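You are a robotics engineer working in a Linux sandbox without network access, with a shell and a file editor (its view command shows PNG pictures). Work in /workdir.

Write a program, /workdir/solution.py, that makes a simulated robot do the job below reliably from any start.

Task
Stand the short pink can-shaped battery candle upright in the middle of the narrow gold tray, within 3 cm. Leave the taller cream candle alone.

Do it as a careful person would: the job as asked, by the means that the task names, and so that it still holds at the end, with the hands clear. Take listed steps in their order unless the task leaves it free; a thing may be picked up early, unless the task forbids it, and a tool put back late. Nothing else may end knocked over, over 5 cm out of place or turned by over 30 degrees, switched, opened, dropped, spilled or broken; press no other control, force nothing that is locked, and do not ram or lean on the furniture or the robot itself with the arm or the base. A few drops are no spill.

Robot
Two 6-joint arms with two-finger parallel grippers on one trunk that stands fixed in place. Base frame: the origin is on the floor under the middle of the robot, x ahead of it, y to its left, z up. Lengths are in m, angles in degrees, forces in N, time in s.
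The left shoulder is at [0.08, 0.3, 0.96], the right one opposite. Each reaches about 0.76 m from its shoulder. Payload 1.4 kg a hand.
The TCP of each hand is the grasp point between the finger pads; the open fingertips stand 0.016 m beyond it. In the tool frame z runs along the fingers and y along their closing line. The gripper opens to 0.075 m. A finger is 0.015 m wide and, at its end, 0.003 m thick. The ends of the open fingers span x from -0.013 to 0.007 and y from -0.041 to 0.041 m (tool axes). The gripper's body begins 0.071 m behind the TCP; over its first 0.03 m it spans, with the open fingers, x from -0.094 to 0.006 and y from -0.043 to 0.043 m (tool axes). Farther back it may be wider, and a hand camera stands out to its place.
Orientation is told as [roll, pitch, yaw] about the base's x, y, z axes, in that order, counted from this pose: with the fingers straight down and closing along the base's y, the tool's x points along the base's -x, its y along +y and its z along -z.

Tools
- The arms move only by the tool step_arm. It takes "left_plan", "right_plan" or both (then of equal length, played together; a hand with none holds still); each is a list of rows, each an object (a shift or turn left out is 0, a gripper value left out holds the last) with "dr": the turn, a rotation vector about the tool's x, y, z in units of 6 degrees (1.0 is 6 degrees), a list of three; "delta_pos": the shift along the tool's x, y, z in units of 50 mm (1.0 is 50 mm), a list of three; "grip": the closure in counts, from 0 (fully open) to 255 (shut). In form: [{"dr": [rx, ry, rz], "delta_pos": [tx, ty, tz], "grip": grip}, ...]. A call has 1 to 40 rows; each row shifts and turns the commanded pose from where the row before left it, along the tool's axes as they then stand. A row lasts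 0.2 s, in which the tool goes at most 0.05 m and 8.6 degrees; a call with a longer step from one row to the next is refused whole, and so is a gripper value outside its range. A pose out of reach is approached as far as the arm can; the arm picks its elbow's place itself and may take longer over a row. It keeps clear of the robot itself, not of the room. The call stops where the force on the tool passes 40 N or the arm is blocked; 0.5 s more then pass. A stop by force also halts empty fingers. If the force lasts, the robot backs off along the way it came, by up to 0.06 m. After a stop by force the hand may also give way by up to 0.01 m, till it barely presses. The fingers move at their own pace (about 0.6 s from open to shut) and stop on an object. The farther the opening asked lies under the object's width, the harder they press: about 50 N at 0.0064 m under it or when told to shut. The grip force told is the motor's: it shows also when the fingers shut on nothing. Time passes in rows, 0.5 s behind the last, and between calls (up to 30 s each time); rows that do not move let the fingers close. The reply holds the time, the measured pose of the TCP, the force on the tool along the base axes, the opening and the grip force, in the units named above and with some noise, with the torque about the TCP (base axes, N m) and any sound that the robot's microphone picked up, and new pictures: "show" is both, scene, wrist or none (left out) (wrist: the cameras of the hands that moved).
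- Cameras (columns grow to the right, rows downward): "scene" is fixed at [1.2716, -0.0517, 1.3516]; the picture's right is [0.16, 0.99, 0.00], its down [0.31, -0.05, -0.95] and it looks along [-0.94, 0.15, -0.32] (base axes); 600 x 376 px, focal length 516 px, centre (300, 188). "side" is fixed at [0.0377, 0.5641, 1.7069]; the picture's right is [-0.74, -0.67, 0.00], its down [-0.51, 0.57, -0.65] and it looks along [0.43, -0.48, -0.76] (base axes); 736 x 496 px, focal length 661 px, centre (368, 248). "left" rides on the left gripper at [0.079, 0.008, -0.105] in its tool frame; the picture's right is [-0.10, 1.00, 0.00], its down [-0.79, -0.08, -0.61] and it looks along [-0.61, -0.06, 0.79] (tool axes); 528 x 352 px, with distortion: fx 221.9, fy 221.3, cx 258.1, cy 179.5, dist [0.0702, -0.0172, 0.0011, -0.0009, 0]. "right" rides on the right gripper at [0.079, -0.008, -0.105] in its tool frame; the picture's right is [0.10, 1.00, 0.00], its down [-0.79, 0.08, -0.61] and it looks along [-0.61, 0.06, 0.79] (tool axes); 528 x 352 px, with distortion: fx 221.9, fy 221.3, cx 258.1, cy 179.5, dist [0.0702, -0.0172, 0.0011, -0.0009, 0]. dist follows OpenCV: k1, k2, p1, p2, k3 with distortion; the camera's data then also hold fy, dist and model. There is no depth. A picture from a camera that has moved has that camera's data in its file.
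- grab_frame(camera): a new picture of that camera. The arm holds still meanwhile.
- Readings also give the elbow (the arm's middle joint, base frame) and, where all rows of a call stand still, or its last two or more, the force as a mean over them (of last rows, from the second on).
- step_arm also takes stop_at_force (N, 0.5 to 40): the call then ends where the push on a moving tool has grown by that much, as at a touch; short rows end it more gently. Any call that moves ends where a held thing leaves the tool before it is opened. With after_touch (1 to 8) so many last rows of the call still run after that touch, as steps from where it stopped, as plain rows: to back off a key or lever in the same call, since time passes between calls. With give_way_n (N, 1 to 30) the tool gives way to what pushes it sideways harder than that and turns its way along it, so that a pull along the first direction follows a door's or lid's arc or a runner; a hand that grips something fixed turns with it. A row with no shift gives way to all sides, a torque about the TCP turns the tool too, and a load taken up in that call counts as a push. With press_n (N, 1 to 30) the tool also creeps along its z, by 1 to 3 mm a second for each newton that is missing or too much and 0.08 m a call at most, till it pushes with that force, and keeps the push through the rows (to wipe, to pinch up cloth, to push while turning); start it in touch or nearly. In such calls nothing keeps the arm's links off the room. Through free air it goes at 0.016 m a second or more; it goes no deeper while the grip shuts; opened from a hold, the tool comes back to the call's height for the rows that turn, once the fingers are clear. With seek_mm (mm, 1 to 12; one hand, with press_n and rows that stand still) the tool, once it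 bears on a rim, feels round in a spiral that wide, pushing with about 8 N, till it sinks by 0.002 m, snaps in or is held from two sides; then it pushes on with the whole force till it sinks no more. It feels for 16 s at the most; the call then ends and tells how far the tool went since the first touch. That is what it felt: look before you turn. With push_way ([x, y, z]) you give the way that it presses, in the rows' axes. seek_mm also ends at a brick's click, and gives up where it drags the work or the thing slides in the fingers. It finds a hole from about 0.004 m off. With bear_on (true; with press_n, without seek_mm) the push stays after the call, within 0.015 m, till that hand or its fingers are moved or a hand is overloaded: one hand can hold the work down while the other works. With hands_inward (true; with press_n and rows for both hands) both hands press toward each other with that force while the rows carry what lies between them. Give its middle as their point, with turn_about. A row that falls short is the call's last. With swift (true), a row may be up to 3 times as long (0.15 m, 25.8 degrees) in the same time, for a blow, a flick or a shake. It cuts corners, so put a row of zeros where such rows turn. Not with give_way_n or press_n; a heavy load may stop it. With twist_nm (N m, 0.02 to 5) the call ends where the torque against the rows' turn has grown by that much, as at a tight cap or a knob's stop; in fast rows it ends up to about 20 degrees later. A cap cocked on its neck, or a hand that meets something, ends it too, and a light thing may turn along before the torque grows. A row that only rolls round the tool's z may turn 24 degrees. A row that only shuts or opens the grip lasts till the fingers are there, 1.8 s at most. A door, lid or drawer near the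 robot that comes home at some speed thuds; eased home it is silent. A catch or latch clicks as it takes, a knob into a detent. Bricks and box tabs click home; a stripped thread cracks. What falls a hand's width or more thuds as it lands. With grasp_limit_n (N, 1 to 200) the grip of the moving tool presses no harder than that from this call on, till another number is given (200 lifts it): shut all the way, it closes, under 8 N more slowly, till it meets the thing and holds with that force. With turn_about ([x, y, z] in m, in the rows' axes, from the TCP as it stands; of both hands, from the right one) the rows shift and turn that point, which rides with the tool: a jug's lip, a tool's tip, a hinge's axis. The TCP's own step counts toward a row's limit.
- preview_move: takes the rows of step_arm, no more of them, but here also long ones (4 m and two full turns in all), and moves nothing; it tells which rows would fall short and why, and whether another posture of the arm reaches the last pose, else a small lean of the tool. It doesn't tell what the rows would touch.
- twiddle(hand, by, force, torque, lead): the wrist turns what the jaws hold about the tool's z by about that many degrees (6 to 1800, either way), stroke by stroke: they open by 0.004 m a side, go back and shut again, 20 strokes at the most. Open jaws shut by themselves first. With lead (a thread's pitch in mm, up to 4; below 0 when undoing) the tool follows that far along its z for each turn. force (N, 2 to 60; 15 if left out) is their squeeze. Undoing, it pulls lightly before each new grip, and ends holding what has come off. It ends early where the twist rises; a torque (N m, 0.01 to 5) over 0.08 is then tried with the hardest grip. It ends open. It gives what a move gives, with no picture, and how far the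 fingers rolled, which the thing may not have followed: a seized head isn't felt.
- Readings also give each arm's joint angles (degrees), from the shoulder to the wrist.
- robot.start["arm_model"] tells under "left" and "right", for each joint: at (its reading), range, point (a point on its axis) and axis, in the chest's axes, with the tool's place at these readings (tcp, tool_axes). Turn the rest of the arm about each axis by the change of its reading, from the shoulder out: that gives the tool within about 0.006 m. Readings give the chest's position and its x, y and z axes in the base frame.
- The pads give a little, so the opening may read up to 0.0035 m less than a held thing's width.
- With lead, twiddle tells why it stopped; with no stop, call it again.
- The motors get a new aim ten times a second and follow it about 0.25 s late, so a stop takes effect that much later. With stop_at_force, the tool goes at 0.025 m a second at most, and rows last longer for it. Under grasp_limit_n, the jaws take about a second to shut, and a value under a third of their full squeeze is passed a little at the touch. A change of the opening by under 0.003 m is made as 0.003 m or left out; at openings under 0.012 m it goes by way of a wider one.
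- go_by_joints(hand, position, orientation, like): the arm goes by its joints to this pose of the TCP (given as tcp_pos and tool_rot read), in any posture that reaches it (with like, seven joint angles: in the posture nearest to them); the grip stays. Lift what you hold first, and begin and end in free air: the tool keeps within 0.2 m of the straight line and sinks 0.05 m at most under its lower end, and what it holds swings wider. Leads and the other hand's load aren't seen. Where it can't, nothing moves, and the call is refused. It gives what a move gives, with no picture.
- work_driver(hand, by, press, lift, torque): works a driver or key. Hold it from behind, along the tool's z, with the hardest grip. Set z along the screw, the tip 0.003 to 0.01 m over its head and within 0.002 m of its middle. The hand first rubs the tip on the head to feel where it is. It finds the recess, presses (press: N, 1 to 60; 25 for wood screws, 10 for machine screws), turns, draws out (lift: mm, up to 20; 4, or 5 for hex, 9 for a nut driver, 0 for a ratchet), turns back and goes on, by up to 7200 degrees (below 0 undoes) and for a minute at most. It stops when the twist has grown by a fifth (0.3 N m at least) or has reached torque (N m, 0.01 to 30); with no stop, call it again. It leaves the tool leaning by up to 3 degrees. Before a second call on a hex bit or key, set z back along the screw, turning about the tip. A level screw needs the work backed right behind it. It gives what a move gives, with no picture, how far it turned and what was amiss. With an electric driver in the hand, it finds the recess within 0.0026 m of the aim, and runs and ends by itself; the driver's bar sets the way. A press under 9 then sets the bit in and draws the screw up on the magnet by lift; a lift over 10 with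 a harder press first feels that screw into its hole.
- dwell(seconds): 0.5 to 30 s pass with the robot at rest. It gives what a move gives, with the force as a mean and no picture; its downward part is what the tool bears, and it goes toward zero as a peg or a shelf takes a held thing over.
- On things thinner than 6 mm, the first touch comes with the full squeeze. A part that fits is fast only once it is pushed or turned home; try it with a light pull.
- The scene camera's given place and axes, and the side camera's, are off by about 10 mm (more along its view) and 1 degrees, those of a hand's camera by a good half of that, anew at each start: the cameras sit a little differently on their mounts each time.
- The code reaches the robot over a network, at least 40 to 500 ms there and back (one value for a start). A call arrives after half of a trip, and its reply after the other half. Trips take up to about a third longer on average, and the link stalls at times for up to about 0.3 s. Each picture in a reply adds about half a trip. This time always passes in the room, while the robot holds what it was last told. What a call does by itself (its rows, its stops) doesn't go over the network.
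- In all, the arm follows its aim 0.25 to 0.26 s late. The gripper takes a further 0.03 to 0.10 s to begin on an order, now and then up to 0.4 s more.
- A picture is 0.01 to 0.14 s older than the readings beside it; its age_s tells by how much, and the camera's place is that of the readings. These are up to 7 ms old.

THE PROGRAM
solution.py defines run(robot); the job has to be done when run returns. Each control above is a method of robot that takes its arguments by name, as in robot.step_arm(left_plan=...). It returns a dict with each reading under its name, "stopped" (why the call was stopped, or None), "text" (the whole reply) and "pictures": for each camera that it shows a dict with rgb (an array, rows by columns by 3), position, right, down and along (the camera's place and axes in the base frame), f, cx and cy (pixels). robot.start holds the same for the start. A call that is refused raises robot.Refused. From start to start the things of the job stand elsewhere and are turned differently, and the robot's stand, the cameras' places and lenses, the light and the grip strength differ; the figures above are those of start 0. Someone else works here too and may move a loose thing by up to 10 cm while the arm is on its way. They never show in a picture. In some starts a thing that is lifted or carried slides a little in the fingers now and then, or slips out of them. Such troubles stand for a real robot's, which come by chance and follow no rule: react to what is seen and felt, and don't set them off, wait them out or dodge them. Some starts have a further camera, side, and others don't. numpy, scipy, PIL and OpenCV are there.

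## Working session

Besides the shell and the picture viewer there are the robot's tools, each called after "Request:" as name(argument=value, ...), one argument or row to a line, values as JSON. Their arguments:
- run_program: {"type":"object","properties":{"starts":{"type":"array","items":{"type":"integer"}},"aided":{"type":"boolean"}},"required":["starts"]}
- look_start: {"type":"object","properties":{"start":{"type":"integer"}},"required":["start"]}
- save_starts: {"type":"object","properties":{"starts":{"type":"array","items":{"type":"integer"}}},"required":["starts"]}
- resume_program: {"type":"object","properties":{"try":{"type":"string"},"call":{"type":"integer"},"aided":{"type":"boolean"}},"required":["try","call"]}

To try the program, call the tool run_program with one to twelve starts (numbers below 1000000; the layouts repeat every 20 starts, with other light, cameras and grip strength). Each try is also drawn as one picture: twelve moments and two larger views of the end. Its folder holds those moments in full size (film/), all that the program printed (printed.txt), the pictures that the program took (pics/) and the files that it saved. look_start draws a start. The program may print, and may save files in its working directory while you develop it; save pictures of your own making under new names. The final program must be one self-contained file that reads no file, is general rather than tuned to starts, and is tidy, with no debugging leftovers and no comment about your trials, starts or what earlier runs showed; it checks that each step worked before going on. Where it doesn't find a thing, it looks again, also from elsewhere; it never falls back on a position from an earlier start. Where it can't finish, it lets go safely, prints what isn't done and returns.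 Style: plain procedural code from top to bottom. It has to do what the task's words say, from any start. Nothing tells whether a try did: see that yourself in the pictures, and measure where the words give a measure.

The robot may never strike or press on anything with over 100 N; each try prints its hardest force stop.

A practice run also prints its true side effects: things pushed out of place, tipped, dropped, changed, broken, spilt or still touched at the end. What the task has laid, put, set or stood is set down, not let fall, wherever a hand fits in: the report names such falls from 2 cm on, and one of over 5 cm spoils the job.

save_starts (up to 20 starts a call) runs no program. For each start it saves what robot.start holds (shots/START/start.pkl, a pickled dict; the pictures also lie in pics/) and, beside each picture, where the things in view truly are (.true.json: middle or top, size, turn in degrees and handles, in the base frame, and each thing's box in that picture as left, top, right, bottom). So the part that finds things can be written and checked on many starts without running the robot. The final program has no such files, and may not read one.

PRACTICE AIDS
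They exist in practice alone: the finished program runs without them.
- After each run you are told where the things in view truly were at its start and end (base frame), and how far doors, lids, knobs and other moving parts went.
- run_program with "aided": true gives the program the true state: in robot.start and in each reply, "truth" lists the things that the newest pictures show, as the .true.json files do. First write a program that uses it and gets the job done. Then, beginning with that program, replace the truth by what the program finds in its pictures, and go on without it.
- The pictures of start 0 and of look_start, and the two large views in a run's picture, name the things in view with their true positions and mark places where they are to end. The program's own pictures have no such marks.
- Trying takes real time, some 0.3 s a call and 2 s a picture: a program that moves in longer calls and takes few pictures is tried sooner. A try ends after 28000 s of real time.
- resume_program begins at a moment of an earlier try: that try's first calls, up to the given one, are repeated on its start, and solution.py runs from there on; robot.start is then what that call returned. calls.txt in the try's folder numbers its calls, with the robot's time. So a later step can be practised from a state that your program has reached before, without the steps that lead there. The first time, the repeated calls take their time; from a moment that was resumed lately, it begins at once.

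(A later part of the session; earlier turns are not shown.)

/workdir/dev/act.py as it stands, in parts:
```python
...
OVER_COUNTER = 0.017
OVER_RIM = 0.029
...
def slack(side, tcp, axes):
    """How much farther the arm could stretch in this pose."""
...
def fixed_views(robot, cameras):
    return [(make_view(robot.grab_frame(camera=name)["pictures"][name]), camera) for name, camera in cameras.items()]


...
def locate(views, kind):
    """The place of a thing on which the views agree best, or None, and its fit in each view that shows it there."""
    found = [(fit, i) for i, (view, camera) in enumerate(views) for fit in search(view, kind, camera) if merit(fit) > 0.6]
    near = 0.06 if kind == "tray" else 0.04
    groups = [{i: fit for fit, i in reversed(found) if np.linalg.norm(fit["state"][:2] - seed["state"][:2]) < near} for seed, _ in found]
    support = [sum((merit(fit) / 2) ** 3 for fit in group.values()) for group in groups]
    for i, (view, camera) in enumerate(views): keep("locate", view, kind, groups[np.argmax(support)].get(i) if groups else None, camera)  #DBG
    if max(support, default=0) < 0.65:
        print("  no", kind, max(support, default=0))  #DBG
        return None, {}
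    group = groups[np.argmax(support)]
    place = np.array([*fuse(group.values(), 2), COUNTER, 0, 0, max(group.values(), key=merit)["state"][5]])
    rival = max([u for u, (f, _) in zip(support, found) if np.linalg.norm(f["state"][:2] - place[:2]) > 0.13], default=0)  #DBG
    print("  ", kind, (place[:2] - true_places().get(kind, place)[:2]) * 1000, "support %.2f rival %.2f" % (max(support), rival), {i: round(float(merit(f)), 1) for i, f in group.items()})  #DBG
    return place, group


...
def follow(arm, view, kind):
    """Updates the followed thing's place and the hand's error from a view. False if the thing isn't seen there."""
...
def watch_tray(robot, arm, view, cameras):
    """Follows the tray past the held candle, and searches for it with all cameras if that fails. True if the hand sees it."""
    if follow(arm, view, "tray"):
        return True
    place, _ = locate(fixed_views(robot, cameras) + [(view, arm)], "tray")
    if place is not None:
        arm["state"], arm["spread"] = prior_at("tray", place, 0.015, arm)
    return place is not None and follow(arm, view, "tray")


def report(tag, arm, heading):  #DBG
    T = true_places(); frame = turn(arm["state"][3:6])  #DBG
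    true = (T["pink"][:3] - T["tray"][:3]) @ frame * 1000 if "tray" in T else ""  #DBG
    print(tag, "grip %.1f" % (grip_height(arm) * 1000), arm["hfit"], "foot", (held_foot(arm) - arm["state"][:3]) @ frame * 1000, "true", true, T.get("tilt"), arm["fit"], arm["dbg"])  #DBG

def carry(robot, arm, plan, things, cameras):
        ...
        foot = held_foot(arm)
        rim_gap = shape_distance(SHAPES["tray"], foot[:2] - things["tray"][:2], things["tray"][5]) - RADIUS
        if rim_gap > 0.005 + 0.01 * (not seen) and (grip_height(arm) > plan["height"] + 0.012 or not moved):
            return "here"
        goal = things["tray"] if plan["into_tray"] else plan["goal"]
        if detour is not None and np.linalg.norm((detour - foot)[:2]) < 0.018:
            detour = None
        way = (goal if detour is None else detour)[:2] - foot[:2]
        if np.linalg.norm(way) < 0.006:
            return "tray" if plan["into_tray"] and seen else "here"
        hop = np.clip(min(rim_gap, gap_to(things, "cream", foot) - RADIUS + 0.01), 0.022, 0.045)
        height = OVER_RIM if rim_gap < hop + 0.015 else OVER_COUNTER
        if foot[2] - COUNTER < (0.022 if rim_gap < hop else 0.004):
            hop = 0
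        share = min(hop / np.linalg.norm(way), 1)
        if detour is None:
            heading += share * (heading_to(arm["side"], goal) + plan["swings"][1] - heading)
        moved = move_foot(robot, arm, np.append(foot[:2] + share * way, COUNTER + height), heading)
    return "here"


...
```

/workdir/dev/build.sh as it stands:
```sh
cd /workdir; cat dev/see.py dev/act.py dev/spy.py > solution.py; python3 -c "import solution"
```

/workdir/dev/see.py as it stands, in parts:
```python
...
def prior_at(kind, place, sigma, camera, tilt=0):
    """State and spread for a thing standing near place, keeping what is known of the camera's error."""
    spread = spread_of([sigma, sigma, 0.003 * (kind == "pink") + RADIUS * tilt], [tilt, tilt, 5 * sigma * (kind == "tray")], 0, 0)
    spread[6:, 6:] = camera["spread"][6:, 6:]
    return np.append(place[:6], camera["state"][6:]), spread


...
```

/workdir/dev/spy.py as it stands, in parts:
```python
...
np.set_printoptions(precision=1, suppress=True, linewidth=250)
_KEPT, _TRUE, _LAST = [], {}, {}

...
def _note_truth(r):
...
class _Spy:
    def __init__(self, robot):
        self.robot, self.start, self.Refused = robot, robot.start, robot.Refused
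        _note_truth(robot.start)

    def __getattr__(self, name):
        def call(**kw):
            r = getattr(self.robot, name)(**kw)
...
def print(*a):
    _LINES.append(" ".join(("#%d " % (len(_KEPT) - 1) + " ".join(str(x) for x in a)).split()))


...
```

```bash
cd /workdir && cat dev/brief.py && ls runs && python3 dev/brief.py 011
```

```text
import sys,re,glob
# short account of each run: plans, losses, slips, landing
for pat in sys.argv[1:]:
  for d in sorted(glob.glob(f'runs/{pat}*')):
    try: L=open(d+'/debug.txt').read().split('\n')
    except: continue
    print('==',d); g=None; nin=0; last=''
    for i,l in enumerate(L):
        w=l.split()
        if len(w)<2: continue
        if w[1]=='in': nin+=1; last=l; continue
        if nin: print('   in x%d'%nin, last[:60] if last.split()[2]!='5' else ''); nin=0
        if w[1] in('pink','tray','cream'):
            e=[float(x) for x in re.findall(r'-?[\d.]+',l[l.index('['):l.index(']')])]
            if max(map(abs,e))>25: print('  BAD',l[:110])
            continue
        if w[1][:2] in('go','dn'):
            n=float(w[3])
            nxt=L[i+1].split()
            if g and abs(n-g)>5: print('  SLID %.0f->'%g,l[:110])
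            elif len(nxt)>1 and nxt[1][:2] not in('go','dn'): print('  ',l[:110])
            g=n; continue
        if w[1]=='PLAN': g=None
        print('  ',l[:130] if 'Done' not in l else 'Done')
002_start0
003_start14
004_start0
004_start14
005_start14
006_start1
006_start14
006_start15
006_start16
006_start2
006_start4
007_start16
008_start0
008_start16
008_start3
008_start5
008_start6
008_start7
008_start8
008_start9
009_start10
009_start11
009_start12
009_start13
009_start17
009_start18
009_start19
011_start10
011_start15
011_start18
011_start6
== runs/011_start10
   #-1 fingers 0.50 right
   #11 PLAN left tray lean 61 cost 2.0 pull 0.03 cream 0.066 [0. 0.]
   in x1 #12 in 0 [ 1.3 -10.1 3.3] E [ 1.1 3.2 -0.6] m0.99 v1.00 u1.0
   #13 lost pink m0.01 v1.00 u0.4
   #25 PLAN left tray lean 60 cost 1.7 pull 0.03 cream 0.067 [0. 0.]
   in x11 
   #40 go grip 63.4 h0.95 foot [-215. 190.4 19.6] true [-212.1 186.8 20. ] 2 unseen w 70.6/51 q3 31 F [ 2 -2 1]
   #44 go grip 63.2 h0.89 foot [-195.8 205.2 1.4] true [-192.9 201.4 1. ] 1 unseen w 70.6/51 q3 58 F [ 6 -5 0]
   #76 dn grip 63.3 h0.70 foot [-1.9 -5.1 4.1] true [-1.5 -5.8 4. ] 1 m0.95 v0.46 u1.0 w 70.6/51 q3 44 F [ 8 -3 2
   #76 fingers 0.48 right
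   #84 pose z 5.1 tilt [0.2 0.5] 0 [1.7, 1.6, 1.5, 1.7]
   #88 off [6.3 1.3 1.1] true [6. 0. 4.]
   Done
== runs/011_start15
   #11 PLAN left tray lean 50 cost 0.0 pull 0.00 cream 0.035 [0. 0.]
   in x6 
   #21 go grip 60.6 h0.86 foot [-298.3 347. 17.9] true [-299.7 345.6 20. ] 2 unseen w 71.1/47 q3 32 F [-3 8 -4]
   #25 go grip 60.6 h0.78 foot [-265.5 316.6 -0.5] true [-265.1 318.3 -0. ] 1 unseen w 71.1/48 q3 65 F [ 3 -6 1]
  SLID 61-> #29 go grip 83.2 h0.79 foot [-269.2 315.8 1.4] true [-264.8 317. 2. ] 0 unseen w 70.7/46 q3 64 F [-3 4 0]
   #32 dn grip 84.1 h0.80 foot [-268.4 315.8 -0.8] true [-265.3 316.2 -0. ] 0 unseen w 70.7/47 q3 69 F [ 2 -6 3]
   #44 PLAN left tray lean 42 cost 0.0 pull 0.00 cream 0.070 [0. 0.]
   in x7 
   #57 dn grip 86.9 h0.86 foot [-254.8 319.5 1. ] true [-256.9 315.9 -0. ] 0 unseen w 69.9/53 q3 40 F [ 4 -6 5]
   #69 PLAN left tray lean 40 cost 0.0 pull 0.00 cream 0.075 [0. 0.]
   in x6 
   #79 go grip 61.3 h0.75 foot [-250.5 319.3 20.2] true [-251.4 315.4 22. ] 2 unseen w 70.7/46 q3 33 F [-7 10 -6]
   #83 go grip 60.8 h0.81 foot [-222.1 285.3 2. ] true [-221.5 280.8 2. ] 1 unseen w 70.7/46 q3 63 F [ 4 -6 1]
   #87 go grip 60.7 h0.86 foot [-223.1 283.6 13.9] true [-221.3 279.4 14. ] 0 unseen w 70.7/46 q3 62 F [ 1 -1 -4]
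   #91 go grip 60.6 h0.88 foot [-193.4 249.7 19.4] true [-192.5 245.3 20. ] 1 unseen w 70.7/45 q3 70 F [ 1 -1 -2]
   #125 dn grip 60.8 h0.66 foot [-2. -1.1 6. ] true [ 5.8 -0.3 9. ] 0 m0.97 v0.42 u0.4 w 70.7/45 q3 100 F [2 0 1]
   #133 pose z 5.4 tilt [ 0.5 -0.6] 0 [1.7, 1.5, 1.5, 1.8]
   #137 off [-5.3 2.7 1.4] true [-5. 4. 4.]
   Done
== runs/011_start18
   #11 PLAN right tray lean 54 cost 0.4 pull 0.00 cream 0.144 [0. 0.]
   in x6 
   #31 go grip 60.2 h0.80 foot [-17.3 -30.9 28.9] true [-17.9 -29. 26. ] 1 m0.97 v0.19 u0.6 w 70.9/46 q3 60 F [-6
   #35 no tray 0.22822067258436166
   #45 dn grip 60.3 h0.77 foot [3.3 2.4 4.7] true [2.7 0.8 5. ] 2 m0.97 v0.32 u0.4 w 70.9/46 q3 57 F [4 3 2]
   #53 pose z 7.3 tilt [-0.9 0.9] 0 [1.2, 1.0, 1.5, 1.5]
   #57 off [-2. 5. 3.3] true [2. 3. 4.]
   Done
== runs/011_start6
   #11 PLAN right tray lean 53 cost 0.7 pull 0.00 cream 0.027 [0. 0.]
   in x9 
  SLID 61-> #24 go grip 66.6 h0.93 foot [-129.2 -101.1 13.1] true [-124.9 -101.6 13. ] 2 m0.81 v0.74 u2.2 w 70.4/47 q3 88 
  SLID 66-> #32 go grip 71.7 h0.86 foot [-75.3 -60.6 22.8] true [-74.3 -62.4 21. ] 1 m1.00 v0.39 u0.2 w 70.4/46 q3 69 F [-
   #40 go grip 76.6 h0.79 foot [-7.3 -5.4 26. ] true [-7.9 -6.2 27. ] 0 m1.00 v0.14 u0.9 w 70.4/47 q3 34 F [-10 -
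   #44 no tray 0.43050884465296213
   #44 go grip 77.1 h0.81 foot [-7.4 2.1 25.7] true [-7. 0.9 27. ] 1 unseen w 70.4/46 q3 30 F [ 1 1 -1]
   #48 no tray 0.4414928895888629
   #48 go grip 76.9 h0.81 foot [-7.3 1.4 20.6] true [-7. 0.9 21. ] 1 unseen w 70.4/46 q3 34 F [ 4 2 -1]
   #52 no tray 0.42103780849867317
   #52 go grip 77.1 h0.82 foot [-10.2 2.7 21.6] true [-9. 1.8 22. ] 1 unseen w 70.4/47 q3 32 F [-1 -1 -6]
   #56 no tray 0.4263366762159068
   #56 go grip 77.3 h0.81 foot [-9.8 3.1 30.6] true [-9.7 2.6 31. ] 0 unseen w 70.4/46 q3 37 F [13 10 4]
   #60 no tray 0.3949631244958972
   #60 go grip 76.6 h0.77 foot [-7.5 2.4 36.3] true [-8.3 2.4 37. ] 1 unseen w 70.4/47 q3 35 F [-2 -2 -3]
   #64 no tray 0.3868906884010749
   #72 dn grip 76.9 h0.82 foot [-3.4 2.2 4. ] true [-3.2 2.5 5. ] 1 m0.83 v0.14 u0.4 w 70.4/47 q3 48 F [6 4 2]
   #80 pose z 1.8 tilt [ 1.6 -0.8] 0 [1.6, 1.5, 1.3, 1.5]
   #84 off [ 2.2 -6.5 -2.2] true [-2. -1. 4.]
   Done
```

```bash
cd /workdir && ls runs/011_*/ && cat runs/011_*6/debug.txt | cut -c1-200
```

```text
runs/011_start10/:
calls.txt
debug.txt
film
film.png
log.pkl
pics
printed.txt
solution.py

runs/011_start15/:
calls.txt
debug.txt
film
film.png
log.pkl
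pics
printed.txt
solution.py

runs/011_start18/:
calls.txt
debug.txt
film
film.png
log.pkl
pics
printed.txt
solution.py

runs/011_start6/:
calls.txt
debug.txt
film
film.png
log.pkl
pics
printed.txt
solution.py
#3 tray [ 7.2 -0.6] support 1.66 rival 0.14 {3: 1.3, 2: 1.5, 1: 1.3, 0: 1.8}
#7 pink [ 4. -0.8] support 3.61 rival 0.09 {3: 2.0, 2: 2.0, 1: 1.9, 0: 1.9}
#11 cream [ 2.6 -0.8] support 2.08 rival 0.42 {3: 1.4, 2: 1.7, 1: 1.8, 0: 1.6}
#11 PLAN right tray lean 53 cost 0.7 pull 0.00 cream 0.027 [0. 0.]
#12 in 0 [ 0.8 -4.4 -7.7] E [-0.7 -1.9 0.8] m0.94 v0.91 u0.7 est-true [ 4.4 -2.5 -0.1] w 75.0/0 q3 80 F [-1 1 1]
#13 in 1 [-6.7 6.7 0.6] E [-0.6 -0.1 1.1] m0.86 v1.00 u1.1 est-true [ 1.9 -1.7 -0.3] w 75.0/0 q3 108 F [6 2 3]
#14 in 2 [ 0.8 6.3 -2.4] E [-0.8 0.2 2. ] m0.98 v1.00 u1.0 est-true [ 1.9 -0.3 -0.3] w 75.0/0 q3 110 F [ 0 -1 1]
#15 in 2 [-0.4 -1.1 -1.2] E [-0.9 0.2 2. ] m0.95 v1.00 u0.2 est-true [ 1.9 -0.4 -0.3] w 75.0/0 q3 110 F [-1 -1 2]
#16 in 3 [ 5.6 -1.7 6.6] E [-1. -0.1 2. ] m0.96 v1.00 u0.7 est-true [ 2.2 -0.5 -0.3] w 75.0/0 q3 106 F [-3 -2 0]
#17 in 3 [-2.9 -1.7 -2.4] E [-0.9 -0.5 2. ] m0.94 v1.00 u0.9 est-true [ 2.3 -0.9 -0.3] w 75.0/0 q3 103 F [-4 0 -1]
#18 in 3 [-2.7 -0.5 -1.6] E [-0.9 -0.7 2. ] m0.94 v1.00 u0.3 est-true [ 2.2 -1. -0.3] w 75.0/0 q3 103 F [1 1 1]
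#19 in 4 [4.3 0.4 2.8] E [-0.9 -0.8 1.9] m0.97 v1.00 u0.5 est-true [ 2.4 -1. -0.3] w 75.0/0 q3 102 F [-5 -1 -1]
#20 in 5 [-1.2 1. -0.3] E [-0.8 -0.7 2. ] m0.91 v1.00 u0.4 est-true [ 2.3 -0.8 -0.3] w 75.0/0 q3 94 F [-4 -1 -2]
#22 go grip 61.3 h0.86 foot [-170.3 -131.1 18.9] true [-156.2 -126.6 15. ] 3 m0.76 v0.64 u2.0 w 70.4/47 q3 88 F [-4 -1 -3]
#24 go grip 66.6 h0.93 foot [-129.2 -101.1 13.1] true [-124.9 -101.6 13. ] 2 m0.81 v0.74 u2.2 w 70.4/47 q3 88 F [0 0 0]
#26 go grip 66.3 h0.88 foot [-130.2 -100.8 24.4] true [-123.4 -101.9 23. ] 0 m0.82 v0.71 u0.6 w 70.4/47 q3 83 F [-5 -3 -4]
#28 go grip 66.2 h0.90 foot [-110.1 -87.2 28.8] true [-107.1 -90.2 29. ] 1 m0.97 v0.72 u1.8 w 70.4/47 q3 77 F [-6 -2 -3]
#30 go grip 66.2 h0.82 foot [-91.2 -75.9 29.5] true [-89.1 -79.2 29. ] 1 m1.00 v0.59 u0.6 w 70.4/47 q3 72 F [-3 -2 -2]
#32 go grip 71.7 h0.86 foot [-75.3 -60.6 22.8] true [-74.3 -62.4 21. ] 1 m1.00 v0.39 u0.2 w 70.4/46 q3 69 F [-5 -3 -3]
#34 go grip 72.0 h0.84 foot [-56.7 -49.6 29.4] true [-55.3 -51. 28. ] 0 m1.00 v0.33 u0.3 w 70.4/46 q3 61 F [-6 -4 -4]
#36 go grip 71.5 h0.88 foot [-40.3 -35. 28.6] true [-38.4 -35.3 27. ] 0 m1.00 v0.29 u0.2 w 70.4/47 q3 56 F [-5 -3 -5]
#38 go grip 76.5 h0.88 foot [-21.5 -22.7 24.3] true [-20.5 -22.4 23. ] 2 m1.00 v0.25 u0.2 w 70.4/47 q3 48 F [-8 -6 -4]
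#40 go grip 76.6 h0.79 foot [-7.3 -5.4 26. ] true [-7.9 -6.2 27. ] 0 m1.00 v0.14 u0.9 w 70.4/47 q3 34 F [-10 -8 -6]
#44 no tray 0.43050884465296213
#44 go grip 77.1 h0.81 foot [-7.4 2.1 25.7] true [-7. 0.9 27. ] 1 unseen w 70.4/46 q3 30 F [ 1 1 -1]
#48 no tray 0.4414928895888629
#48 go grip 76.9 h0.81 foot [-7.3 1.4 20.6] true [-7. 0.9 21. ] 1 unseen w 70.4/46 q3 34 F [ 4 2 -1]
#52 no tray 0.42103780849867317
#52 go grip 77.1 h0.82 foot [-10.2 2.7 21.6] true [-9. 1.8 22. ] 1 unseen w 70.4/47 q3 32 F [-1 -1 -6]
#56 no tray 0.4263366762159068
#56 go grip 77.3 h0.81 foot [-9.8 3.1 30.6] true [-9.7 2.6 31. ] 0 unseen w 70.4/46 q3 37 F [13 10 4]
#60 no tray 0.3949631244958972
#60 go grip 76.6 h0.77 foot [-7.5 2.4 36.3] true [-8.3 2.4 37. ] 1 unseen w 70.4/47 q3 35 F [-2 -2 -3]
#64 no tray 0.3868906884010749
#64 go grip 76.9 h0.78 foot [-5.6 2. 37.9] true [-6.1 2.9 39. ] 1 unseen w 70.4/46 q3 31 F [-5 -5 -3]
#65 dn grip 76.8 h0.79 foot [-7.1 2. 22. ] true [-6.1 2.9 22. ] 0 unseen w 70.4/46 q3 36 F [4 3 0]
#66 dn grip 77.3 h0.80 foot [-5.3 2.4 16.1] true [-4.7 2.7 17. ] 0 unseen w 70.4/46 q3 38 F [2 1 0]
#68 dn grip 76.9 h0.82 foot [-3. 2.1 3.2] true [-1.8 2.4 4. ] 0 m0.85 v0.14 u0.4 w 70.4/47 q3 41 F [6 5 1]
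#70 dn grip 77.0 h0.81 foot [-3.2 2.2 3.8] true [-2.6 1.8 4. ] 1 m0.85 v0.14 u0.4 w 70.4/46 q3 45 F [6 5 2]
#72 dn grip 76.9 h0.82 foot [-3.4 2.2 4. ] true [-3.2 2.5 5. ] 1 m0.83 v0.14 u0.4 w 70.4/47 q3 48 F [6 4 2]
#76 tray [12.9 12.6] support 0.83 rival 0.06 {3: 1.0, 2: 1.2, 0: 1.6}
#80 pink [18.2 4.8] support 1.56 rival 0.00 {3: 1.5, 2: 1.2, 1: 1.5, 0: 1.6}
#80 pose z 1.8 tilt [ 1.6 -0.8] 0 [1.6, 1.5, 1.3, 1.5]
#84 cream [ 6.1 12.8] support 2.33 rival 0.30 {3: 1.4, 2: 1.7, 1: 1.8, 0: 1.7}
#84 off [ 2.2 -6.5 -2.2] true [-2. -1. 4.]
#84 Done: the pink candle stands in the middle of the gold tray.
```

```bash
cd /workdir && for d in runs/008_* runs/009_* runs/011_*; do echo == $d; grep -A4 " in 5 " $d/debug.txt | grep " go" | head -4 | cut -c1-170; done; grep -n "OVER_COUNTER" dev/act_v1.py; head -30 runs/011_start15/calls.txt | cut -c1-220
```

```text
== runs/008_start0
#36 go0 grip 62.1 h0.79 foot [-190. -32.2 21.5] true [-187.6 -40.9 19. ] 3 m0.98 v0.19 u0.4 w 70.4/43 q3 79 F [ 0 0 -3]
#38 go1 grip 62.0 h0.80 foot [-151.4 -25.3 32.7] true [-149.7 -31.8 31. ] 1 m0.98 v0.23 u0.4 w 70.4/43 q3 84 F [ 7 -2 1]
#40 go1 grip 61.7 h0.81 foot [-130.1 -20.8 29.9] true [-130.5 -26. 28. ] 1 m0.94 v0.24 u0.3 w 70.4/42 q3 86 F [ 4 -1 -1]
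#42 go1 grip 61.9 h0.83 foot [-109.4 -18.8 29.9] true [-109.4 -24.1 28. ] 1 m0.94 v0.26 u0.3 w 70.4/43 q3 86 F [ 4 -2 -1]
== runs/008_start16
#19 go0 grip 58.9 h0.88 foot [-387.9 11.3 29.6] true [-387. 9.2 29. ] 2 unseen w 71.1/49 q3 47 F [-8 -1 -5]
#20 go1 grip 59.0 h0.83 foot [-341.7 25.2 17.2] true [-341.2 24. 16. ] 1 unseen w 71.1/49 q3 61 F [7 1 0]
#22 go1 grip 58.8 h0.90 foot [-298.7 48.6 30.8] true [-293.9 42.4 26. ] 2 m0.96 v0.44 u0.6 w 71.1/49 q3 66 F [ 3 1 -2]
#24 go1 grip 60.3 h0.87 foot [-250.8 58.1 36. ] true [-246.8 55. 32. ] 3 m0.96 v0.91 u0.7 w 71.1/49 q3 65 F [-5 -3 -4]
== runs/008_start3
#34 go0 grip 61.9 h0.72 foot [-435.4 80.3 20.1] true [-425.8 76.7 20. ] 4 m0.95 v0.66 u0.9 w 71.2/48 q3 86 F [ 0 -1 -4]
#36 go1 grip 61.0 h0.76 foot [-390.3 78.1 42.6] true [-380.8 76.1 40. ] 0 m0.94 v0.95 u0.5 w 71.2/48 q3 82 F [-9 -2 -6]
#38 go1 grip 61.9 h0.71 foot [-340.4 70.2 31.3] true [-331.4 68.4 28. ] 0 m0.93 v1.00 u0.6 w 71.2/48 q3 75 F [3 1 1]
#40 go1 grip 60.6 h0.79 foot [-291.2 67.4 32.7] true [-284.2 63. 28. ] 0 m0.94 v0.84 u0.7 w 71.2/48 q3 65 F [-2 -1 -2]
== runs/008_start5
#19 go0 grip 80.4 h0.84 foot [-285. 100.1 1.4] true [-283.7 98.5 -0. ] 0 unseen w 71.1/51 q3 67 F [-1 1 -3]
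#46 go0 grip 61.7 h0.83 foot [-281.1 102.8 21.2] true [-280.4 99.1 21. ] 3 unseen w 71.1/51 q3 72 F [ 3 -3 -3]
#48 go1 grip 61.7 h0.82 foot [-236. 93.3 30.4] true [-235.5 94.2 29. ] 0 m0.94 v0.19 u0.6 w 71.1/52 q3 79 F [ 4 -2 0]
#50 go1 grip 61.4 h0.76 foot [-189.2 76.6 30.1] true [-187.4 75.9 29. ] 1 m0.92 v0.33 u0.6 w 71.1/52 q3 81 F [ 3 -1 -1]
== runs/008_start6
#22 go0 grip 82.7 h0.72 foot [-176.4 -124. 8.6] true [-167.5 -116.6 1. ] 0 m0.63 v0.68 u2.0 w 70.7/48 q3 89 F [ 0 0 -2]
#45 go0 grip 61.5 h0.84 foot [-163. -97.9 20.2] true [-162.2 -105.2 20. ] 3 unseen w 71.3/51 q3 39 F [-9 8 -6]
#46 go1 grip 61.6 h0.85 foot [-162.9 -95.1 13.6] true [-161.5 -101. 12. ] 3 unseen w 71.3/51 q3 47 F [ 6 -5 0]
#47 go1 grip 61.5 h0.83 foot [-163.6 -95.9 34. ] true [-161.3 -99.6 33. ] 0 unseen w 71.0/49 q3 48 F [ 1 -2 -4]
== runs/008_start7
#20 go0 grip 59.9 h0.78 foot [-218. -23. 30.8] true [-212.6 -28.9 30. ] 2 unseen w 71.0/46 q3 58 F [-6 2 -6]
#21 go1 grip 60.1 h0.77 foot [-169.9 -16.1 21.3] true [-166.7 -19.6 21. ] 4 unseen w 71.0/46 q3 76 F [ 5 -3 0]
#23 go1 grip 60.3 h0.77 foot [-144.3 -13.2 28.6] true [-144.7 -15.4 29. ] 3 m1.00 v0.14 u0.4 w 71.0/46 q3 82 F [ 8 -4 2]
#25 go1 grip 60.5 h0.72 foot [-119.9 -7.1 33.4] true [-121.9 -13.8 30. ] 2 m0.91 v0.15 u1.8 w 71.0/46 q3 88 F [ 4 -2 0]
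== runs/008_start8
#32 go0 grip 60.3 h0.80 foot [-217.2 75.5 30. ] true [-217.2 69.1 29. ] 2 unseen w 70.6/50 q3 34 F [-6 7 -6]
#34 go1 grip 60.7 h0.84 foot [-169. 64. 12.9] true [-173.4 59.8 11. ] 2 m0.92 v0.21 u0.5 w 70.6/50 q3 63 F [ 8 -6 2]
#36 go1 grip 60.7 h0.83 foot [-168.4 63.8 30.7] true [-171.2 59.9 29. ] 1 m0.96 v0.19 u0.4 w 70.6/50 q3 67 F [ 5 -5 1]
#38 go1 grip 60.6 h0.80 foot [-146.3 56.9 28.8] true [-147.7 53.8 28. ] 1 m0.98 v0.24 u0.7 w 70.6/49 q3 73 F [ 6 -4 1]
== runs/008_start9
#18 go0 grip 60.5 h0.87 foot [-206.6 131.6 22.1] true [-212.1 129.7 21. ] 3 unseen w 70.8/48 q3 36 F [-12 10 -7]
#20 go1 grip 60.8 h0.80 foot [-164.9 107.8 16.9] true [-166.9 108.8 16. ] 1 m0.99 v0.12 u0.2 w 70.8/48 q3 66 F [ 6 -4 0]
#21 go1 grip 60.6 h0.81 foot [-165.1 107.5 26.1] true [-165.5 108.9 25. ] 0 unseen w 70.8/48 q3 67 F [ 4 -2 -2]
#23 go1 grip 60.7 h0.83 foot [-123.8 82.7 34.3] true [-123.9 83.5 32. ] 0 m0.96 v0.24 u0.6 w 70.8/47 q3 78 F [ 4 -3 -1]
== runs/009_start10
== runs/009_start11
#19 go0 grip 69.9 h0.73 foot [-257.8 61.5 12.1] true [-245.6 67.9 12. ] 2 unseen w 70.6/44 q3 67 F [-1 0 -4]
#21 go1 grip 69.4 h0.76 foot [-198.9 62. 31.4] true [-195.6 65.6 31. ] 0 m0.90 v0.21 u0.7 w 70.6/44 q3 73 F [ 5 -2 0]
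#41 go0 grip 60.3 h0.84 foot [-153. 70.7 19.3] true [-156.1 67.4 18. ] 3 m0.90 v0.34 u1.4 w 70.6/45 q3 81 F [ 0 0 -4]
#43 go1 grip 60.1 h0.92 foot [-154.5 71. 35.2] true [-154.1 69.8 34. ] 1 m0.87 v0.34 u0.8 w 70.6/44 q3 86 F [ 4 -1 0]
== runs/009_start12
#19 go0 grip 67.0 h0.91 foot [-182. 15.4 15.4] true [-185.3 8.6 14. ] 4 m0.86 v0.16 u0.3 w 70.7/48 q3 35 F [-5 5 -4]
#21 go1 grip 66.7 h0.90 foot [-181.1 17.7 12. ] true [-183.8 11.9 11. ] 3 m0.84 v0.19 u0.6 w 70.7/48 q3 44 F [ 7 -5 -1]
#22 go1 grip 67.6 h0.96 foot [-181. 17.9 33.6] true [-183.1 14. 32. ] 0 unseen w 70.7/49 q3 48 F [ 9 -6 1]
#24 go1 grip 67.4 h0.95 foot [-157. 18.5 31. ] true [-158.6 12.6 29. ] 0 m0.98 v0.17 u1.0 w 70.7/49 q3 54 F [10 -8 2]
== runs/009_start13
#31 go0 grip 60.4 h0.86 foot [-240. -116.5 28.3] true [-240.5 -119.5 28. ] 2 m0.99 v0.46 u0.5 w 70.6/45 q3 33 F [-5 -2 -4]
#33 go1 grip 60.2 h0.85 foot [-242.8 -65.4 12.6] true [-242.4 -69.8 13. ] 3 m0.78 v1.00 u1.4 w 70.6/44 q3 63 F [7 3 0]
#35 go1 grip 60.1 h0.88 foot [-238.4 -17.4 30.5] true [-237.6 -20.3 31. ] 1 m0.81 v0.92 u0.7 w 70.6/45 q3 80 F [8 3 1]
#37 go1 grip 59.4 h0.90 foot [-234.3 30.4 30.5] true [-231.6 25.7 30. ] 1 m0.90 v0.59 u0.7 w 70.6/45 q3 88 F [5 2 1]
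== runs/009_start17
#37 go0 grip 67.1 h0.87 foot [-319.5 87.7 11.5] true [-312. 79.1 9. ] 4 m0.80 v0.22 u0.9 w 70.5/48 q3 97 F [ 0 0 -3]
#39 go1 grip 67.4 h0.86 foot [-271.4 81.7 28.9] true [-264.4 72.2 25. ] 2 m0.91 v0.39 u0.7 w 70.5/47 q3 96 F [ 0 -1 -3]
#41 go1 grip 67.3 h0.84 foot [-222. 63.6 44.8] true [-217.4 61.2 41. ] 1 m0.91 v0.51 u0.8 w 70.5/47 q3 92 F [-5 -1 -4]
#43 go1 grip 67.3 h0.86 foot [-175.5 47.6 30.2] true [-169.3 44.8 27. ] 1 m0.96 v0.53 u0.5 w 70.5/48 q3 87 F [-5 -2 -5]
== runs/009_start18
#19 go0 grip 60.2 h0.81 foot [-131.9 -195.9 17.3] true [-121.8 -191.9 14. ] 4 m0.88 v0.62 u1.1 w 70.9/47 q3 90 F [ 0 0 -4]
#21 go1 grip 60.5 h0.82 foot [-105.7 -157.3 36.3] true [-100.5 -150.2 31. ] 1 m0.93 v0.70 u1.1 w 70.9/47 q3 88 F [-2 -2 -4]
#23 go1 grip 60.3 h0.79 foot [ -78.1 -113.2 36.1] true [ -72.9 -109.5 31. ] 1 m1.00 v0.49 u1.3 w 70.9/47 q3 83 F [-5 -3 -4]
#25 go1 grip 60.3 h0.76 foot [-49.3 -78.6 32.2] true [-46.1 -77.4 29. ] 1 m0.99 v0.36 u0.8 w 70.9/47 q3 75 F [-5 -3 -4]
== runs/009_start19
#18 go0 grip 60.7 h0.81 foot [-297.8 128.5 25.5] true [-300.9 136.3 25. ] 3 unseen w 70.7/43 q3 41 F [ 1 0 -1]
#19 go1 grip 60.3 h0.81 foot [-250.2 113.8 16.7] true [-252.4 124.2 16. ] 2 unseen w 70.7/43 q3 68 F [ 3 -6 0]
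#20 go1 grip 60.2 h0.89 foot [-205. 94.2 29.8] true [-205.3 106.2 31. ] 0 unseen w 70.7/43 q3 83 F [ 1 -2 -1]
#22 go1 grip 60.1 h0.90 foot [-159.1 85.5 32.4] true [-158.9 87. 32. ] 1 m0.97 v0.20 u0.8 w 70.7/43 q3 92 F [ 4 -4 0]
== runs/011_start10
#40 go grip 63.4 h0.95 foot [-215. 190.4 19.6] true [-212.1 186.8 20. ] 2 unseen w 70.6/51 q3 31 F [ 2 -2 1]
#44 go grip 63.2 h0.89 foot [-195.8 205.2 1.4] true [-192.9 201.4 1. ] 1 unseen w 70.6/51 q3 58 F [ 6 -5 0]
== runs/011_start15
#21 go grip 60.6 h0.86 foot [-298.3 347. 17.9] true [-299.7 345.6 20. ] 2 unseen w 71.1/47 q3 32 F [-3 8 -4]
#25 go grip 60.6 h0.78 foot [-265.5 316.6 -0.5] true [-265.1 318.3 -0. ] 1 unseen w 71.1/48 q3 65 F [ 3 -6 1]
#55 go grip 86.6 h0.86 foot [-252.2 318.9 0.9] true [-254.6 315.6 -0. ] 1 unseen w 69.9/52 q3 35 F [-6 11 0]
#79 go grip 61.3 h0.75 foot [-250.5 319.3 20.2] true [-251.4 315.4 22. ] 2 unseen w 70.7/46 q3 33 F [-7 10 -6]
== runs/011_start18
#19 go grip 60.6 h0.81 foot [-112.7 -194.1 14.1] true [-110.9 -194.6 14. ] 3 m0.90 v0.57 u0.6 w 70.9/47 q3 88 F [-3 0 -3]
#21 go grip 60.4 h0.83 foot [ -93.7 -160.5 18.5] true [ -94.3 -157. 17. ] 1 m0.94 v0.68 u1.2 w 70.9/47 q3 88 F [-4 -2 -3]
#23 go grip 60.3 h0.82 foot [ -72.8 -121.2 20. ] true [ -71.2 -118.4 17. ] 0 m0.99 v0.55 u0.8 w 70.9/47 q3 84 F [-5 -3 -3]
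#25 go grip 60.4 h0.80 foot [-49.3 -85.3 29. ] true [-48.9 -85. 27. ] 0 m1.00 v0.36 u1.1 w 70.9/46 q3 75 F [-5 -4 -4]
== runs/011_start6
#22 go grip 61.3 h0.86 foot [-170.3 -131.1 18.9] true [-156.2 -126.6 15. ] 3 m0.76 v0.64 u2.0 w 70.4/47 q3 88 F [-4 -1 -3]
#24 go grip 66.6 h0.93 foot [-129.2 -101.1 13.1] true [-124.9 -101.6 13. ] 2 m0.81 v0.74 u2.2 w 70.4/47 q3 88 F [0 0 0]
#26 go grip 66.3 h0.88 foot [-130.2 -100.8 24.4] true [-123.4 -101.9 23. ] 0 m0.82 v0.71 u0.6 w 70.4/47 q3 83 F [-5 -3 -4]
#28 go grip 66.2 h0.90 foot [-110.1 -87.2 28.8] true [-107.1 -90.2 29. ] 1 m0.97 v0.72 u1.8 w 70.4/47 q3 77 F [-6 -2 -3]
1 1.1 s step_arm
2 4.3 s step_arm
3 6.0 s step_arm
4 7.3 s step_arm
5 10.4 s step_arm
6 11.8 s step_arm
7 15.2 s step_arm
8 15.6 s grab_frame
9 19.1 s step_arm
10 22.4 s step_arm
11 22.7 s grab_frame
12 26.2 s step_arm
13 26.6 s grab_frame
14 27.2 s grab_frame
15 34.5 s step_arm
16 37.8 s step_arm
17 38.1 s grab_frame
18 40.0 s step_arm
19 40.4 s grab_frame
20 43.9 s step_arm
21 44.3 s grab_frame
22 46.5 s step_arm
23 46.9 s grab_frame
24 48.6 s step_arm
25 49.0 s grab_frame
26 51.1 s step_arm
27 51.4 s grab_frame
28 53.1 s step_arm
29 55.0 s step_arm
30 55.3 s grab_frame
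```

```bash
cd /workdir && cp dev/act.py dev/act_v2.py && cp dev/see.py dev/see_v2.py && python3 - <<'E'
p='dev/act.py'; s=open(p).read()
def rep(a,b):
    global s
    assert s.count(a)==1,(a,s.count(a)); s=s.replace(a,b)
rep('''    if max(support, default=0) < 0.65:''','''    if max(support, default=0) < (0.65 if kind == "cream" else 0.35):''')
rep('''    """Follows the tray past the held candle, and searches for it with all cameras if that fails. True if the hand sees it."""
    if follow(arm, view, "tray"):
        return True
    place, _ = locate(fixed_views(robot, cameras) + [(view, arm)], "tray")
    if place is not None:
        arm["state"], arm["spread"] = prior_at("tray", place, 0.015, arm)
    return place is not None and follow(arm, view, "tray")
''','''    """Follows the tray past the held candle, and searches for it with all cameras if that fails. True if the hand sees it."""
    if follow(arm, view, "tray"):
        return True
    place, _ = locate(fixed_views(robot, cameras) + [(view, arm)], "tray")
    if place is None:
        return False
    trial = dict(zip(("state", "spread"), prior_at("tray", place, 0.015, arm)))
    seen = follow(trial, view, "tray")
    if seen or np.linalg.norm(place[:2] - arm["state"][:2]) > 0.03:
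        print("  tray anew", (place[:2] - arm["state"][:2]) * 1000, seen)  #DBG
        arm.update(trial)
    return seen
''')
rep('''        if np.linalg.norm(way) < 0.006:
            return "tray" if plan["into_tray"] and seen else "here"
''','''        if np.linalg.norm(way) < 0.009:
            return "tray" if plan["into_tray"] else "here"
''')
rep('''        height = OVER_RIM if rim_gap < hop + 0.015 else OVER_COUNTER
''','''        sagging = slack(arm["side"], arm["tcp"], arm["axes"]) < 0.045
        height = OVER_RIM if rim_gap < hop + 0.015 or sagging else OVER_COUNTER
''')
open(p,'w').write(s)
p='dev/spy.py'; s=open(p).read()
rep('''        _note_truth(robot.start)
''','''        _note_truth(robot.start)
        if NOSIDE:
            self.start = dict(robot.start, pictures={k: v for k, v in robot.start["pictures"].items() if k != "side"})
''')
rep('''_KEPT, _TRUE''','''NOSIDE = True
_KEPT, _TRUE''')
open(p,'w').write(s)
E
sh dev/build.sh; df -h /workdir | tail -1; du -sh runs
```

```text
/dev/vda        252G  3.3G   78G   4% /
1.7G	runs
```

Request:
run_program(
  starts=[100,101,102,103,104,105,106,107,108,109],
  aided=true,
)

```text
start 100: the program ran to its end; ended at 281 s after 223 calls; force stops 0; side effects: none; picture: runs/012_start100/film.png
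truly, at the start (base frame, m): battery candle middle [0.547, 0.086, 0.976], turned -49.0 degrees; candle tray top [0.514, 0.351, 0.924], turned -103.0 degrees; gold candle tray middle [0.514, 0.351, 0.929], turned -103.0 degrees; pink candle button middle [0.536, 0.076, 1.01], slid to -0.0 (shut 0.0, open 0.002); battery candle middle [0.58, -0.092, 0.993], turned -90.0 degrees; cream candle button middle [0.565, -0.092, 1.045], slid to -0.0 (shut 0.0, open 0.002)
truly, at the end (base frame, m): battery candle middle [0.521, 0.352, 0.98], turned 5.0 degrees; candle tray top [0.516, 0.35, 0.924], turned -102.0 degrees; pink candle button middle [0.522, 0.337, 1.014], slid to -0.0 (shut 0.0, open 0.002); gold candle tray middle [0.516, 0.35, 0.929], turned -102.0 degrees
truly, parts that move: pink candle button slides from 0 (shut) to 2 (open) mm: -0 at the start, -0 to -0 on the way, -0 at the end; cream candle button slides from 0 (shut) to 2 (open) mm: -0 at the start, -0 to -0 on the way, -0 at the end; purple gift box lid turns from 0 (shut) to 115 (open) degrees: 0.1 at the start, 0.1 to 0.1 on the way, 0.1 at the end
#166 Done: the pink candle stands in the middle of the gold tray.

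start 101: the program ran to its end; ended at 121 s after 77 calls; force stops 0; side effects: none; picture: runs/012_start101/film.png
truly, at the start (base frame, m): battery candle middle [0.593, -0.087, 0.976], turned -118.0 degrees; candle tray top [0.525, 0.096, 0.924], turned 166.0 degrees; gold candle tray middle [0.525, 0.096, 0.929], turned 166.0 degrees; battery candle middle [0.63, -0.232, 0.993], turned -90.0 degrees; cream candle button middle [0.615, -0.232, 1.045], slid to -0.0 (shut 0.0, open 0.002); pink candle button middle [0.58, -0.08, 1.01], slid to -0.0 (shut 0.0, open 0.002)
truly, at the end (base frame, m): battery candle middle [0.532, 0.1, 0.98], turned -98.0 degrees; candle tray top [0.525, 0.096, 0.924], turned 166.0 degrees; cream candle button middle [0.615, -0.232, 1.045], slid to -0.0 (shut 0.0, open 0.002)
truly, parts that move: cream candle button slides from 0 (shut) to 2 (open) mm: -0 at the start, -0 to -0 on the way, -0 at the end; pink candle button slides from 0 (shut) to 2 (open) mm: -0 at the start, -0 to -0 on the way, -0 at the end; purple gift box lid turns from 0 (shut) to 115 (open) degrees: 0.1 at the start, 0.1 to 0.1 on the way, 0.1 at the end
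#55 Done: the pink candle stands in the middle of the gold tray.

start 102: the program ran to its end; ended at 113 s after 89 calls; force stops 0; side effects: none; picture: runs/012_start102/film.png
truly, at the start (base frame, m): battery candle middle [0.59, -0.124, 0.976], turned 134.0 degrees; candle tray top [0.581, 0.115, 0.924], turned -69.0 degrees; gold candle tray middle [0.581, 0.115, 0.929], turned -69.0 degrees; battery candle middle [0.63, -0.369, 0.993], turned -90.0 degrees; cream candle button middle [0.615, -0.369, 1.045], slid to -0.0 (shut 0.0, open 0.002); pink candle button middle [0.601, -0.114, 1.01], slid to -0.0 (shut 0.0, open 0.002)
truly, at the end (base frame, m): battery candle middle [0.583, 0.117, 0.98], turned 151.0 degrees; candle tray top [0.581, 0.115, 0.924], turned -69.0 degrees; cream candle button middle [0.615, -0.369, 1.045], slid to -0.0 (shut 0.0, open 0.002); battery candle middle [0.63, -0.369, 0.993], turned -90.0 degrees
truly, parts that move: cream candle button slides from 0 (shut) to 2 (open) mm: -0 at the start, -0 to -0 on the way, -0 at the end; pink candle button slides from 0 (shut) to 2 (open) mm: -0 at the start, -0 to -0 on the way, -0 at the end; purple gift box lid turns from 0 (shut) to 115 (open) degrees: 0.1 at the start, 0.1 to 0.1 on the way, 0.1 at the end; spray bottle trigger turns from 0 (shut) to 20 (open) degrees: -0 at the start, -0 to -0 on the way, -0 at the end
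#69 Done: the pink candle stands in the middle of the gold tray.

start 103: the program ran to its end; ended at 204 s after 128 calls; force stops 0; side effects: none; picture: runs/012_start103/film.png
truly, at the start (base frame, m): battery candle middle [0.501, -0.182, 0.976], turned -58.0 degrees; candle tray top [0.578, 0.239, 0.924], turned -92.0 degrees; pink candle button middle [0.488, -0.19, 1.01], slid to -0.0 (shut 0.0, open 0.002); gold candle tray middle [0.578, 0.239, 0.929], turned -92.0 degrees; battery candle middle [0.666, -0.3, 0.993], turned -90.0 degrees; cream candle button middle [0.651, -0.3, 1.045], slid to -0.0 (shut 0.0, open 0.002)
truly, at the end (base frame, m): battery candle middle [0.582, 0.24, 0.98], turned -14.0 degrees; candle tray top [0.578, 0.239, 0.924], turned -92.0 degrees; pink candle button middle [0.578, 0.225, 1.014], slid to -0.0 (shut 0.0, open 0.002); cream candle button middle [0.651, -0.3, 1.045], slid to -0.0 (shut 0.0, open 0.002)
truly, parts that move: pink candle button slides from 0 (shut) to 2 (open) mm: -0 at the start, -0 to -0 on the way, -0 at the end; cream candle button slides from 0 (shut) to 2 (open) mm: -0 at the start, -0 to -0 on the way, -0 at the end; purple gift box lid turns from 0 (shut) to 115 (open) degrees: 0.1 at the start, 0.1 to 0.1 on the way, 0.1 at the end
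#97 Done: the pink candle stands in the middle of the gold tray.

start 104: the program ran to its end; ended at 101 s after 74 calls; force stops 0; side effects: none; picture: runs/012_start104/film.png
truly, at the start (base frame, m): battery candle middle [0.603, -0.078, 0.976], turned 114.0 degrees; candle tray top [0.676, 0.103, 0.924], turned 35.0 degrees; pink candle button middle [0.617, -0.072, 1.01], slid to -0.0 (shut 0.0, open 0.002); gold candle tray middle [0.676, 0.103, 0.929], turned 35.0 degrees; battery candle middle [0.73, -0.349, 0.993], turned -90.0 degrees; cream candle button middle [0.715, -0.349, 1.045], slid to -0.0 (shut 0.0, open 0.002)
truly, at the end (base frame, m): battery candle middle [0.68, 0.102, 0.98], turned 131.0 degrees; candle tray top [0.676, 0.103, 0.924], turned 35.0 degrees
truly, parts that move: pink candle button slides from 0 (shut) to 2 (open) mm: -0 at the start, -0 to -0 on the way, -0 at the end; cream candle button slides from 0 (shut) to 2 (open) mm: -0 at the start, -0 to -0 on the way, -0 at the end; purple gift box lid turns from 0 (shut) to 115 (open) degrees: 0.1 at the start, 0.1 to 0.1 on the way, 0.1 at the end
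#55 Done: the pink candle stands in the middle of the gold tray.

start 105: the program ran to its end; ended at 124 s after 80 calls; force stops 0; side effects: none; picture: runs/012_start105/film.png
truly, at the start (base frame, m): battery candle middle [0.467, -0.017, 0.976], turned -92.0 degrees; candle tray top [0.582, 0.265, 0.924], turned -98.0 degrees; gold candle tray middle [0.582, 0.265, 0.929], turned -98.0 degrees; pink candle button middle [0.452, -0.017, 1.01], slid to -0.0 (shut 0.0, open 0.002); battery candle middle [0.58, -0.097, 0.993], turned -90.0 degrees; cream candle button middle [0.565, -0.097, 1.045], slid to -0.0 (shut 0.0, open 0.002); sponge middle [0.72, -0.2, 0.936]
truly, at the end (base frame, m): battery candle middle [0.586, 0.267, 0.98], turned -59.0 degrees; candle tray top [0.582, 0.265, 0.924], turned -98.0 degrees; pink candle button middle [0.574, 0.259, 1.014], slid to -0.0 (shut 0.0, open 0.002); gold candle tray middle [0.582, 0.265, 0.929], turned -98.0 degrees
truly, parts that move: pink candle button slides from 0 (shut) to 2 (open) mm: -0 at the start, -0 to -0 on the way, -0 at the end; cream candle button slides from 0 (shut) to 2 (open) mm: -0 at the start, -0 to -0 on the way, -0 at the end; purple gift box lid turns from 0 (shut) to 115 (open) degrees: 0.1 at the start, 0.1 to 0.1 on the way, 0.1 at the end
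#60 Done: the pink candle stands in the middle of the gold tray.

start 106: the program ran to its end; ended at 134 s after 95 calls; force stops 0; side effects: none; picture: runs/012_start106/film.png
truly, at the start (base frame, m): battery candle middle [0.551, -0.119, 0.976], turned 172.0 degrees; candle tray top [0.542, 0.08, 0.924], turned 53.0 degrees; battery candle middle [0.574, -0.25, 0.993], turned -90.0 degrees; cream candle button middle [0.559, -0.25, 1.045], slid to -0.0 (shut 0.0, open 0.002); gold candle tray middle [0.542, 0.08, 0.929], turned 53.0 degrees; pink candle button middle [0.553, -0.104, 1.01], slid to -0.0 (shut 0.0, open 0.002)
truly, at the end (base frame, m): battery candle middle [0.546, 0.079, 0.98], turned -169.0 degrees; candle tray top [0.542, 0.08, 0.924], turned 53.0 degrees; cream candle button middle [0.559, -0.25, 1.045], slid to -0.0 (shut 0.0, open 0.002); battery candle middle [0.574, -0.25, 0.993], turned -90.0 degrees
truly, parts that move: cream candle button slides from 0 (shut) to 2 (open) mm: -0 at the start, -0 to -0 on the way, -0 at the end; pink candle button slides from 0 (shut) to 2 (open) mm: -0 at the start, -0 to -0 on the way, -0 at the end; purple gift box lid turns from 0 (shut) to 115 (open) degrees: 0.1 at the start, 0.1 to 0.1 on the way, 0.1 at the end
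#70 Done: the pink candle stands in the middle of the gold tray.

start 107: the program ran to its end; ended at 114 s after 83 calls; force stops 0; side effects: none; picture: runs/012_start107/film.png
truly, at the start (base frame, m): battery candle middle [0.514, 0.036, 0.976], turned -68.0 degrees; candle tray top [0.396, 0.228, 0.924], turned 114.0 degrees; gold candle tray middle [0.396, 0.228, 0.929], turned 114.0 degrees; pink candle button middle [0.5, 0.03, 1.01], slid to -0.0 (shut 0.0, open 0.002); orange-handled panda mug middle [0.717, 0.245, 0.96], turned -90.0 degrees; cream candle button middle [0.515, -0.077, 1.045], slid to -0.0 (shut 0.0, open 0.002); battery candle middle [0.53, -0.077, 0.993], turned -90.0 degrees; sponge middle [0.67, -0.4, 0.936]
truly, at the end (base frame, m): battery candle middle [0.398, 0.231, 0.98], turned -26.0 degrees; candle tray top [0.396, 0.228, 0.924], turned 114.0 degrees; pink candle button middle [0.392, 0.217, 1.014], slid to -0.0 (shut 0.0, open 0.002); gold candle tray middle [0.396, 0.228, 0.929], turned 114.0 degrees
truly, parts that move: pink candle button slides from 0 (shut) to 2 (open) mm: -0 at the start, -0 to -0 on the way, -0 at the end; cream candle button slides from 0 (shut) to 2 (open) mm: -0 at the start, -0 to -0 on the way, -0 at the end; purple gift box lid turns from 0 (shut) to 115 (open) degrees: 0.1 at the start, 0.1 to 0.1 on the way, 0.1 at the end
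#66 Done: the pink candle stands in the middle of the gold tray.

start 108: the program ran to its end; ended at 93 s after 71 calls; force stops 0; side effects: none; picture: runs/012_start108/film.png
truly, at the start (base frame, m): battery candle middle [0.506, -0.031, 0.976], turned -40.0 degrees; candle tray top [0.506, 0.165, 0.924], turned 113.0 degrees; gold candle tray middle [0.506, 0.165, 0.929], turned 113.0 degrees; pink candle button middle [0.496, -0.043, 1.01], slid to -0.0 (shut 0.0, open 0.002); orange-handled panda mug middle [0.717, 0.295, 0.96], turned -90.0 degrees; purple gift box lid middle [0.699, 0.12, 1.036], turned to 0.1 degrees (shut 0.0, open 115.0); gift box middle [0.705, 0.12, 0.977], turned -90.0 degrees; cream candle button middle [0.59, -0.2, 1.045], slid to -0.0 (shut 0.0, open 0.002)
truly, at the end (base frame, m): battery candle middle [0.508, 0.166, 0.98], turned -20.0 degrees; candle tray top [0.506, 0.165, 0.924], turned 113.0 degrees; pink candle button middle [0.503, 0.152, 1.014], slid to -0.0 (shut 0.0, open 0.002); cream candle button middle [0.59, -0.2, 1.045], slid to -0.0 (shut 0.0, open 0.002); gold candle tray middle [0.506, 0.165, 0.929], turned 113.0 degrees
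truly, parts that move: pink candle button slides from 0 (shut) to 2 (open) mm: -0 at the start, -0 to -0 on the way, -0 at the end; purple gift box lid turns from 0 (shut) to 115 (open) degrees: 0.1 at the start, 0.1 to 0.1 on the way, 0.1 at the end; cream candle button slides from 0 (shut) to 2 (open) mm: -0 at the start, -0 to -0 on the way, -0 at the end
#55 Done: the pink candle stands in the middle of the gold tray.

start 109: the program ran to its end; ended at 277 s after 201 calls; force stops 0; side effects: none; picture: runs/012_start109/film.png
truly, at the start (base frame, m): battery candle middle [0.575, -0.077, 0.976], turned 17.0 degrees; candle tray top [0.519, 0.175, 0.924], turned 131.0 degrees; gold candle tray middle [0.519, 0.175, 0.929], turned 131.0 degrees; pink candle button middle [0.579, -0.091, 1.01], slid to -0.0 (shut 0.0, open 0.002); battery candle middle [0.697, -0.2, 0.993], turned -90.0 degrees; cream candle button middle [0.682, -0.2, 1.045], slid to -0.0 (shut 0.0, open 0.002)
truly, at the end (base frame, m): battery candle middle [0.518, 0.177, 0.98], turned 43.0 degrees; candle tray top [0.519, 0.175, 0.924], turned 131.0 degrees; pink candle button middle [0.528, 0.166, 1.014], slid to -0.0 (shut 0.0, open 0.002); gold candle tray middle [0.519, 0.175, 0.929], turned 131.0 degrees
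truly, parts that move: pink candle button slides from 0 (shut) to 2 (open) mm: -0 at the start, -0 to -0 on the way, -0 at the end; cream candle button slides from 0 (shut) to 2 (open) mm: -0 at the start, -0 to -0 on the way, -0 at the end; purple gift box lid turns from 0 (shut) to 115 (open) degrees: 0.1 at the start, 0.1 to 0.1 on the way, 0.1 at the end
#137 Done: the pink candle stands in the middle of the gold tray.
```

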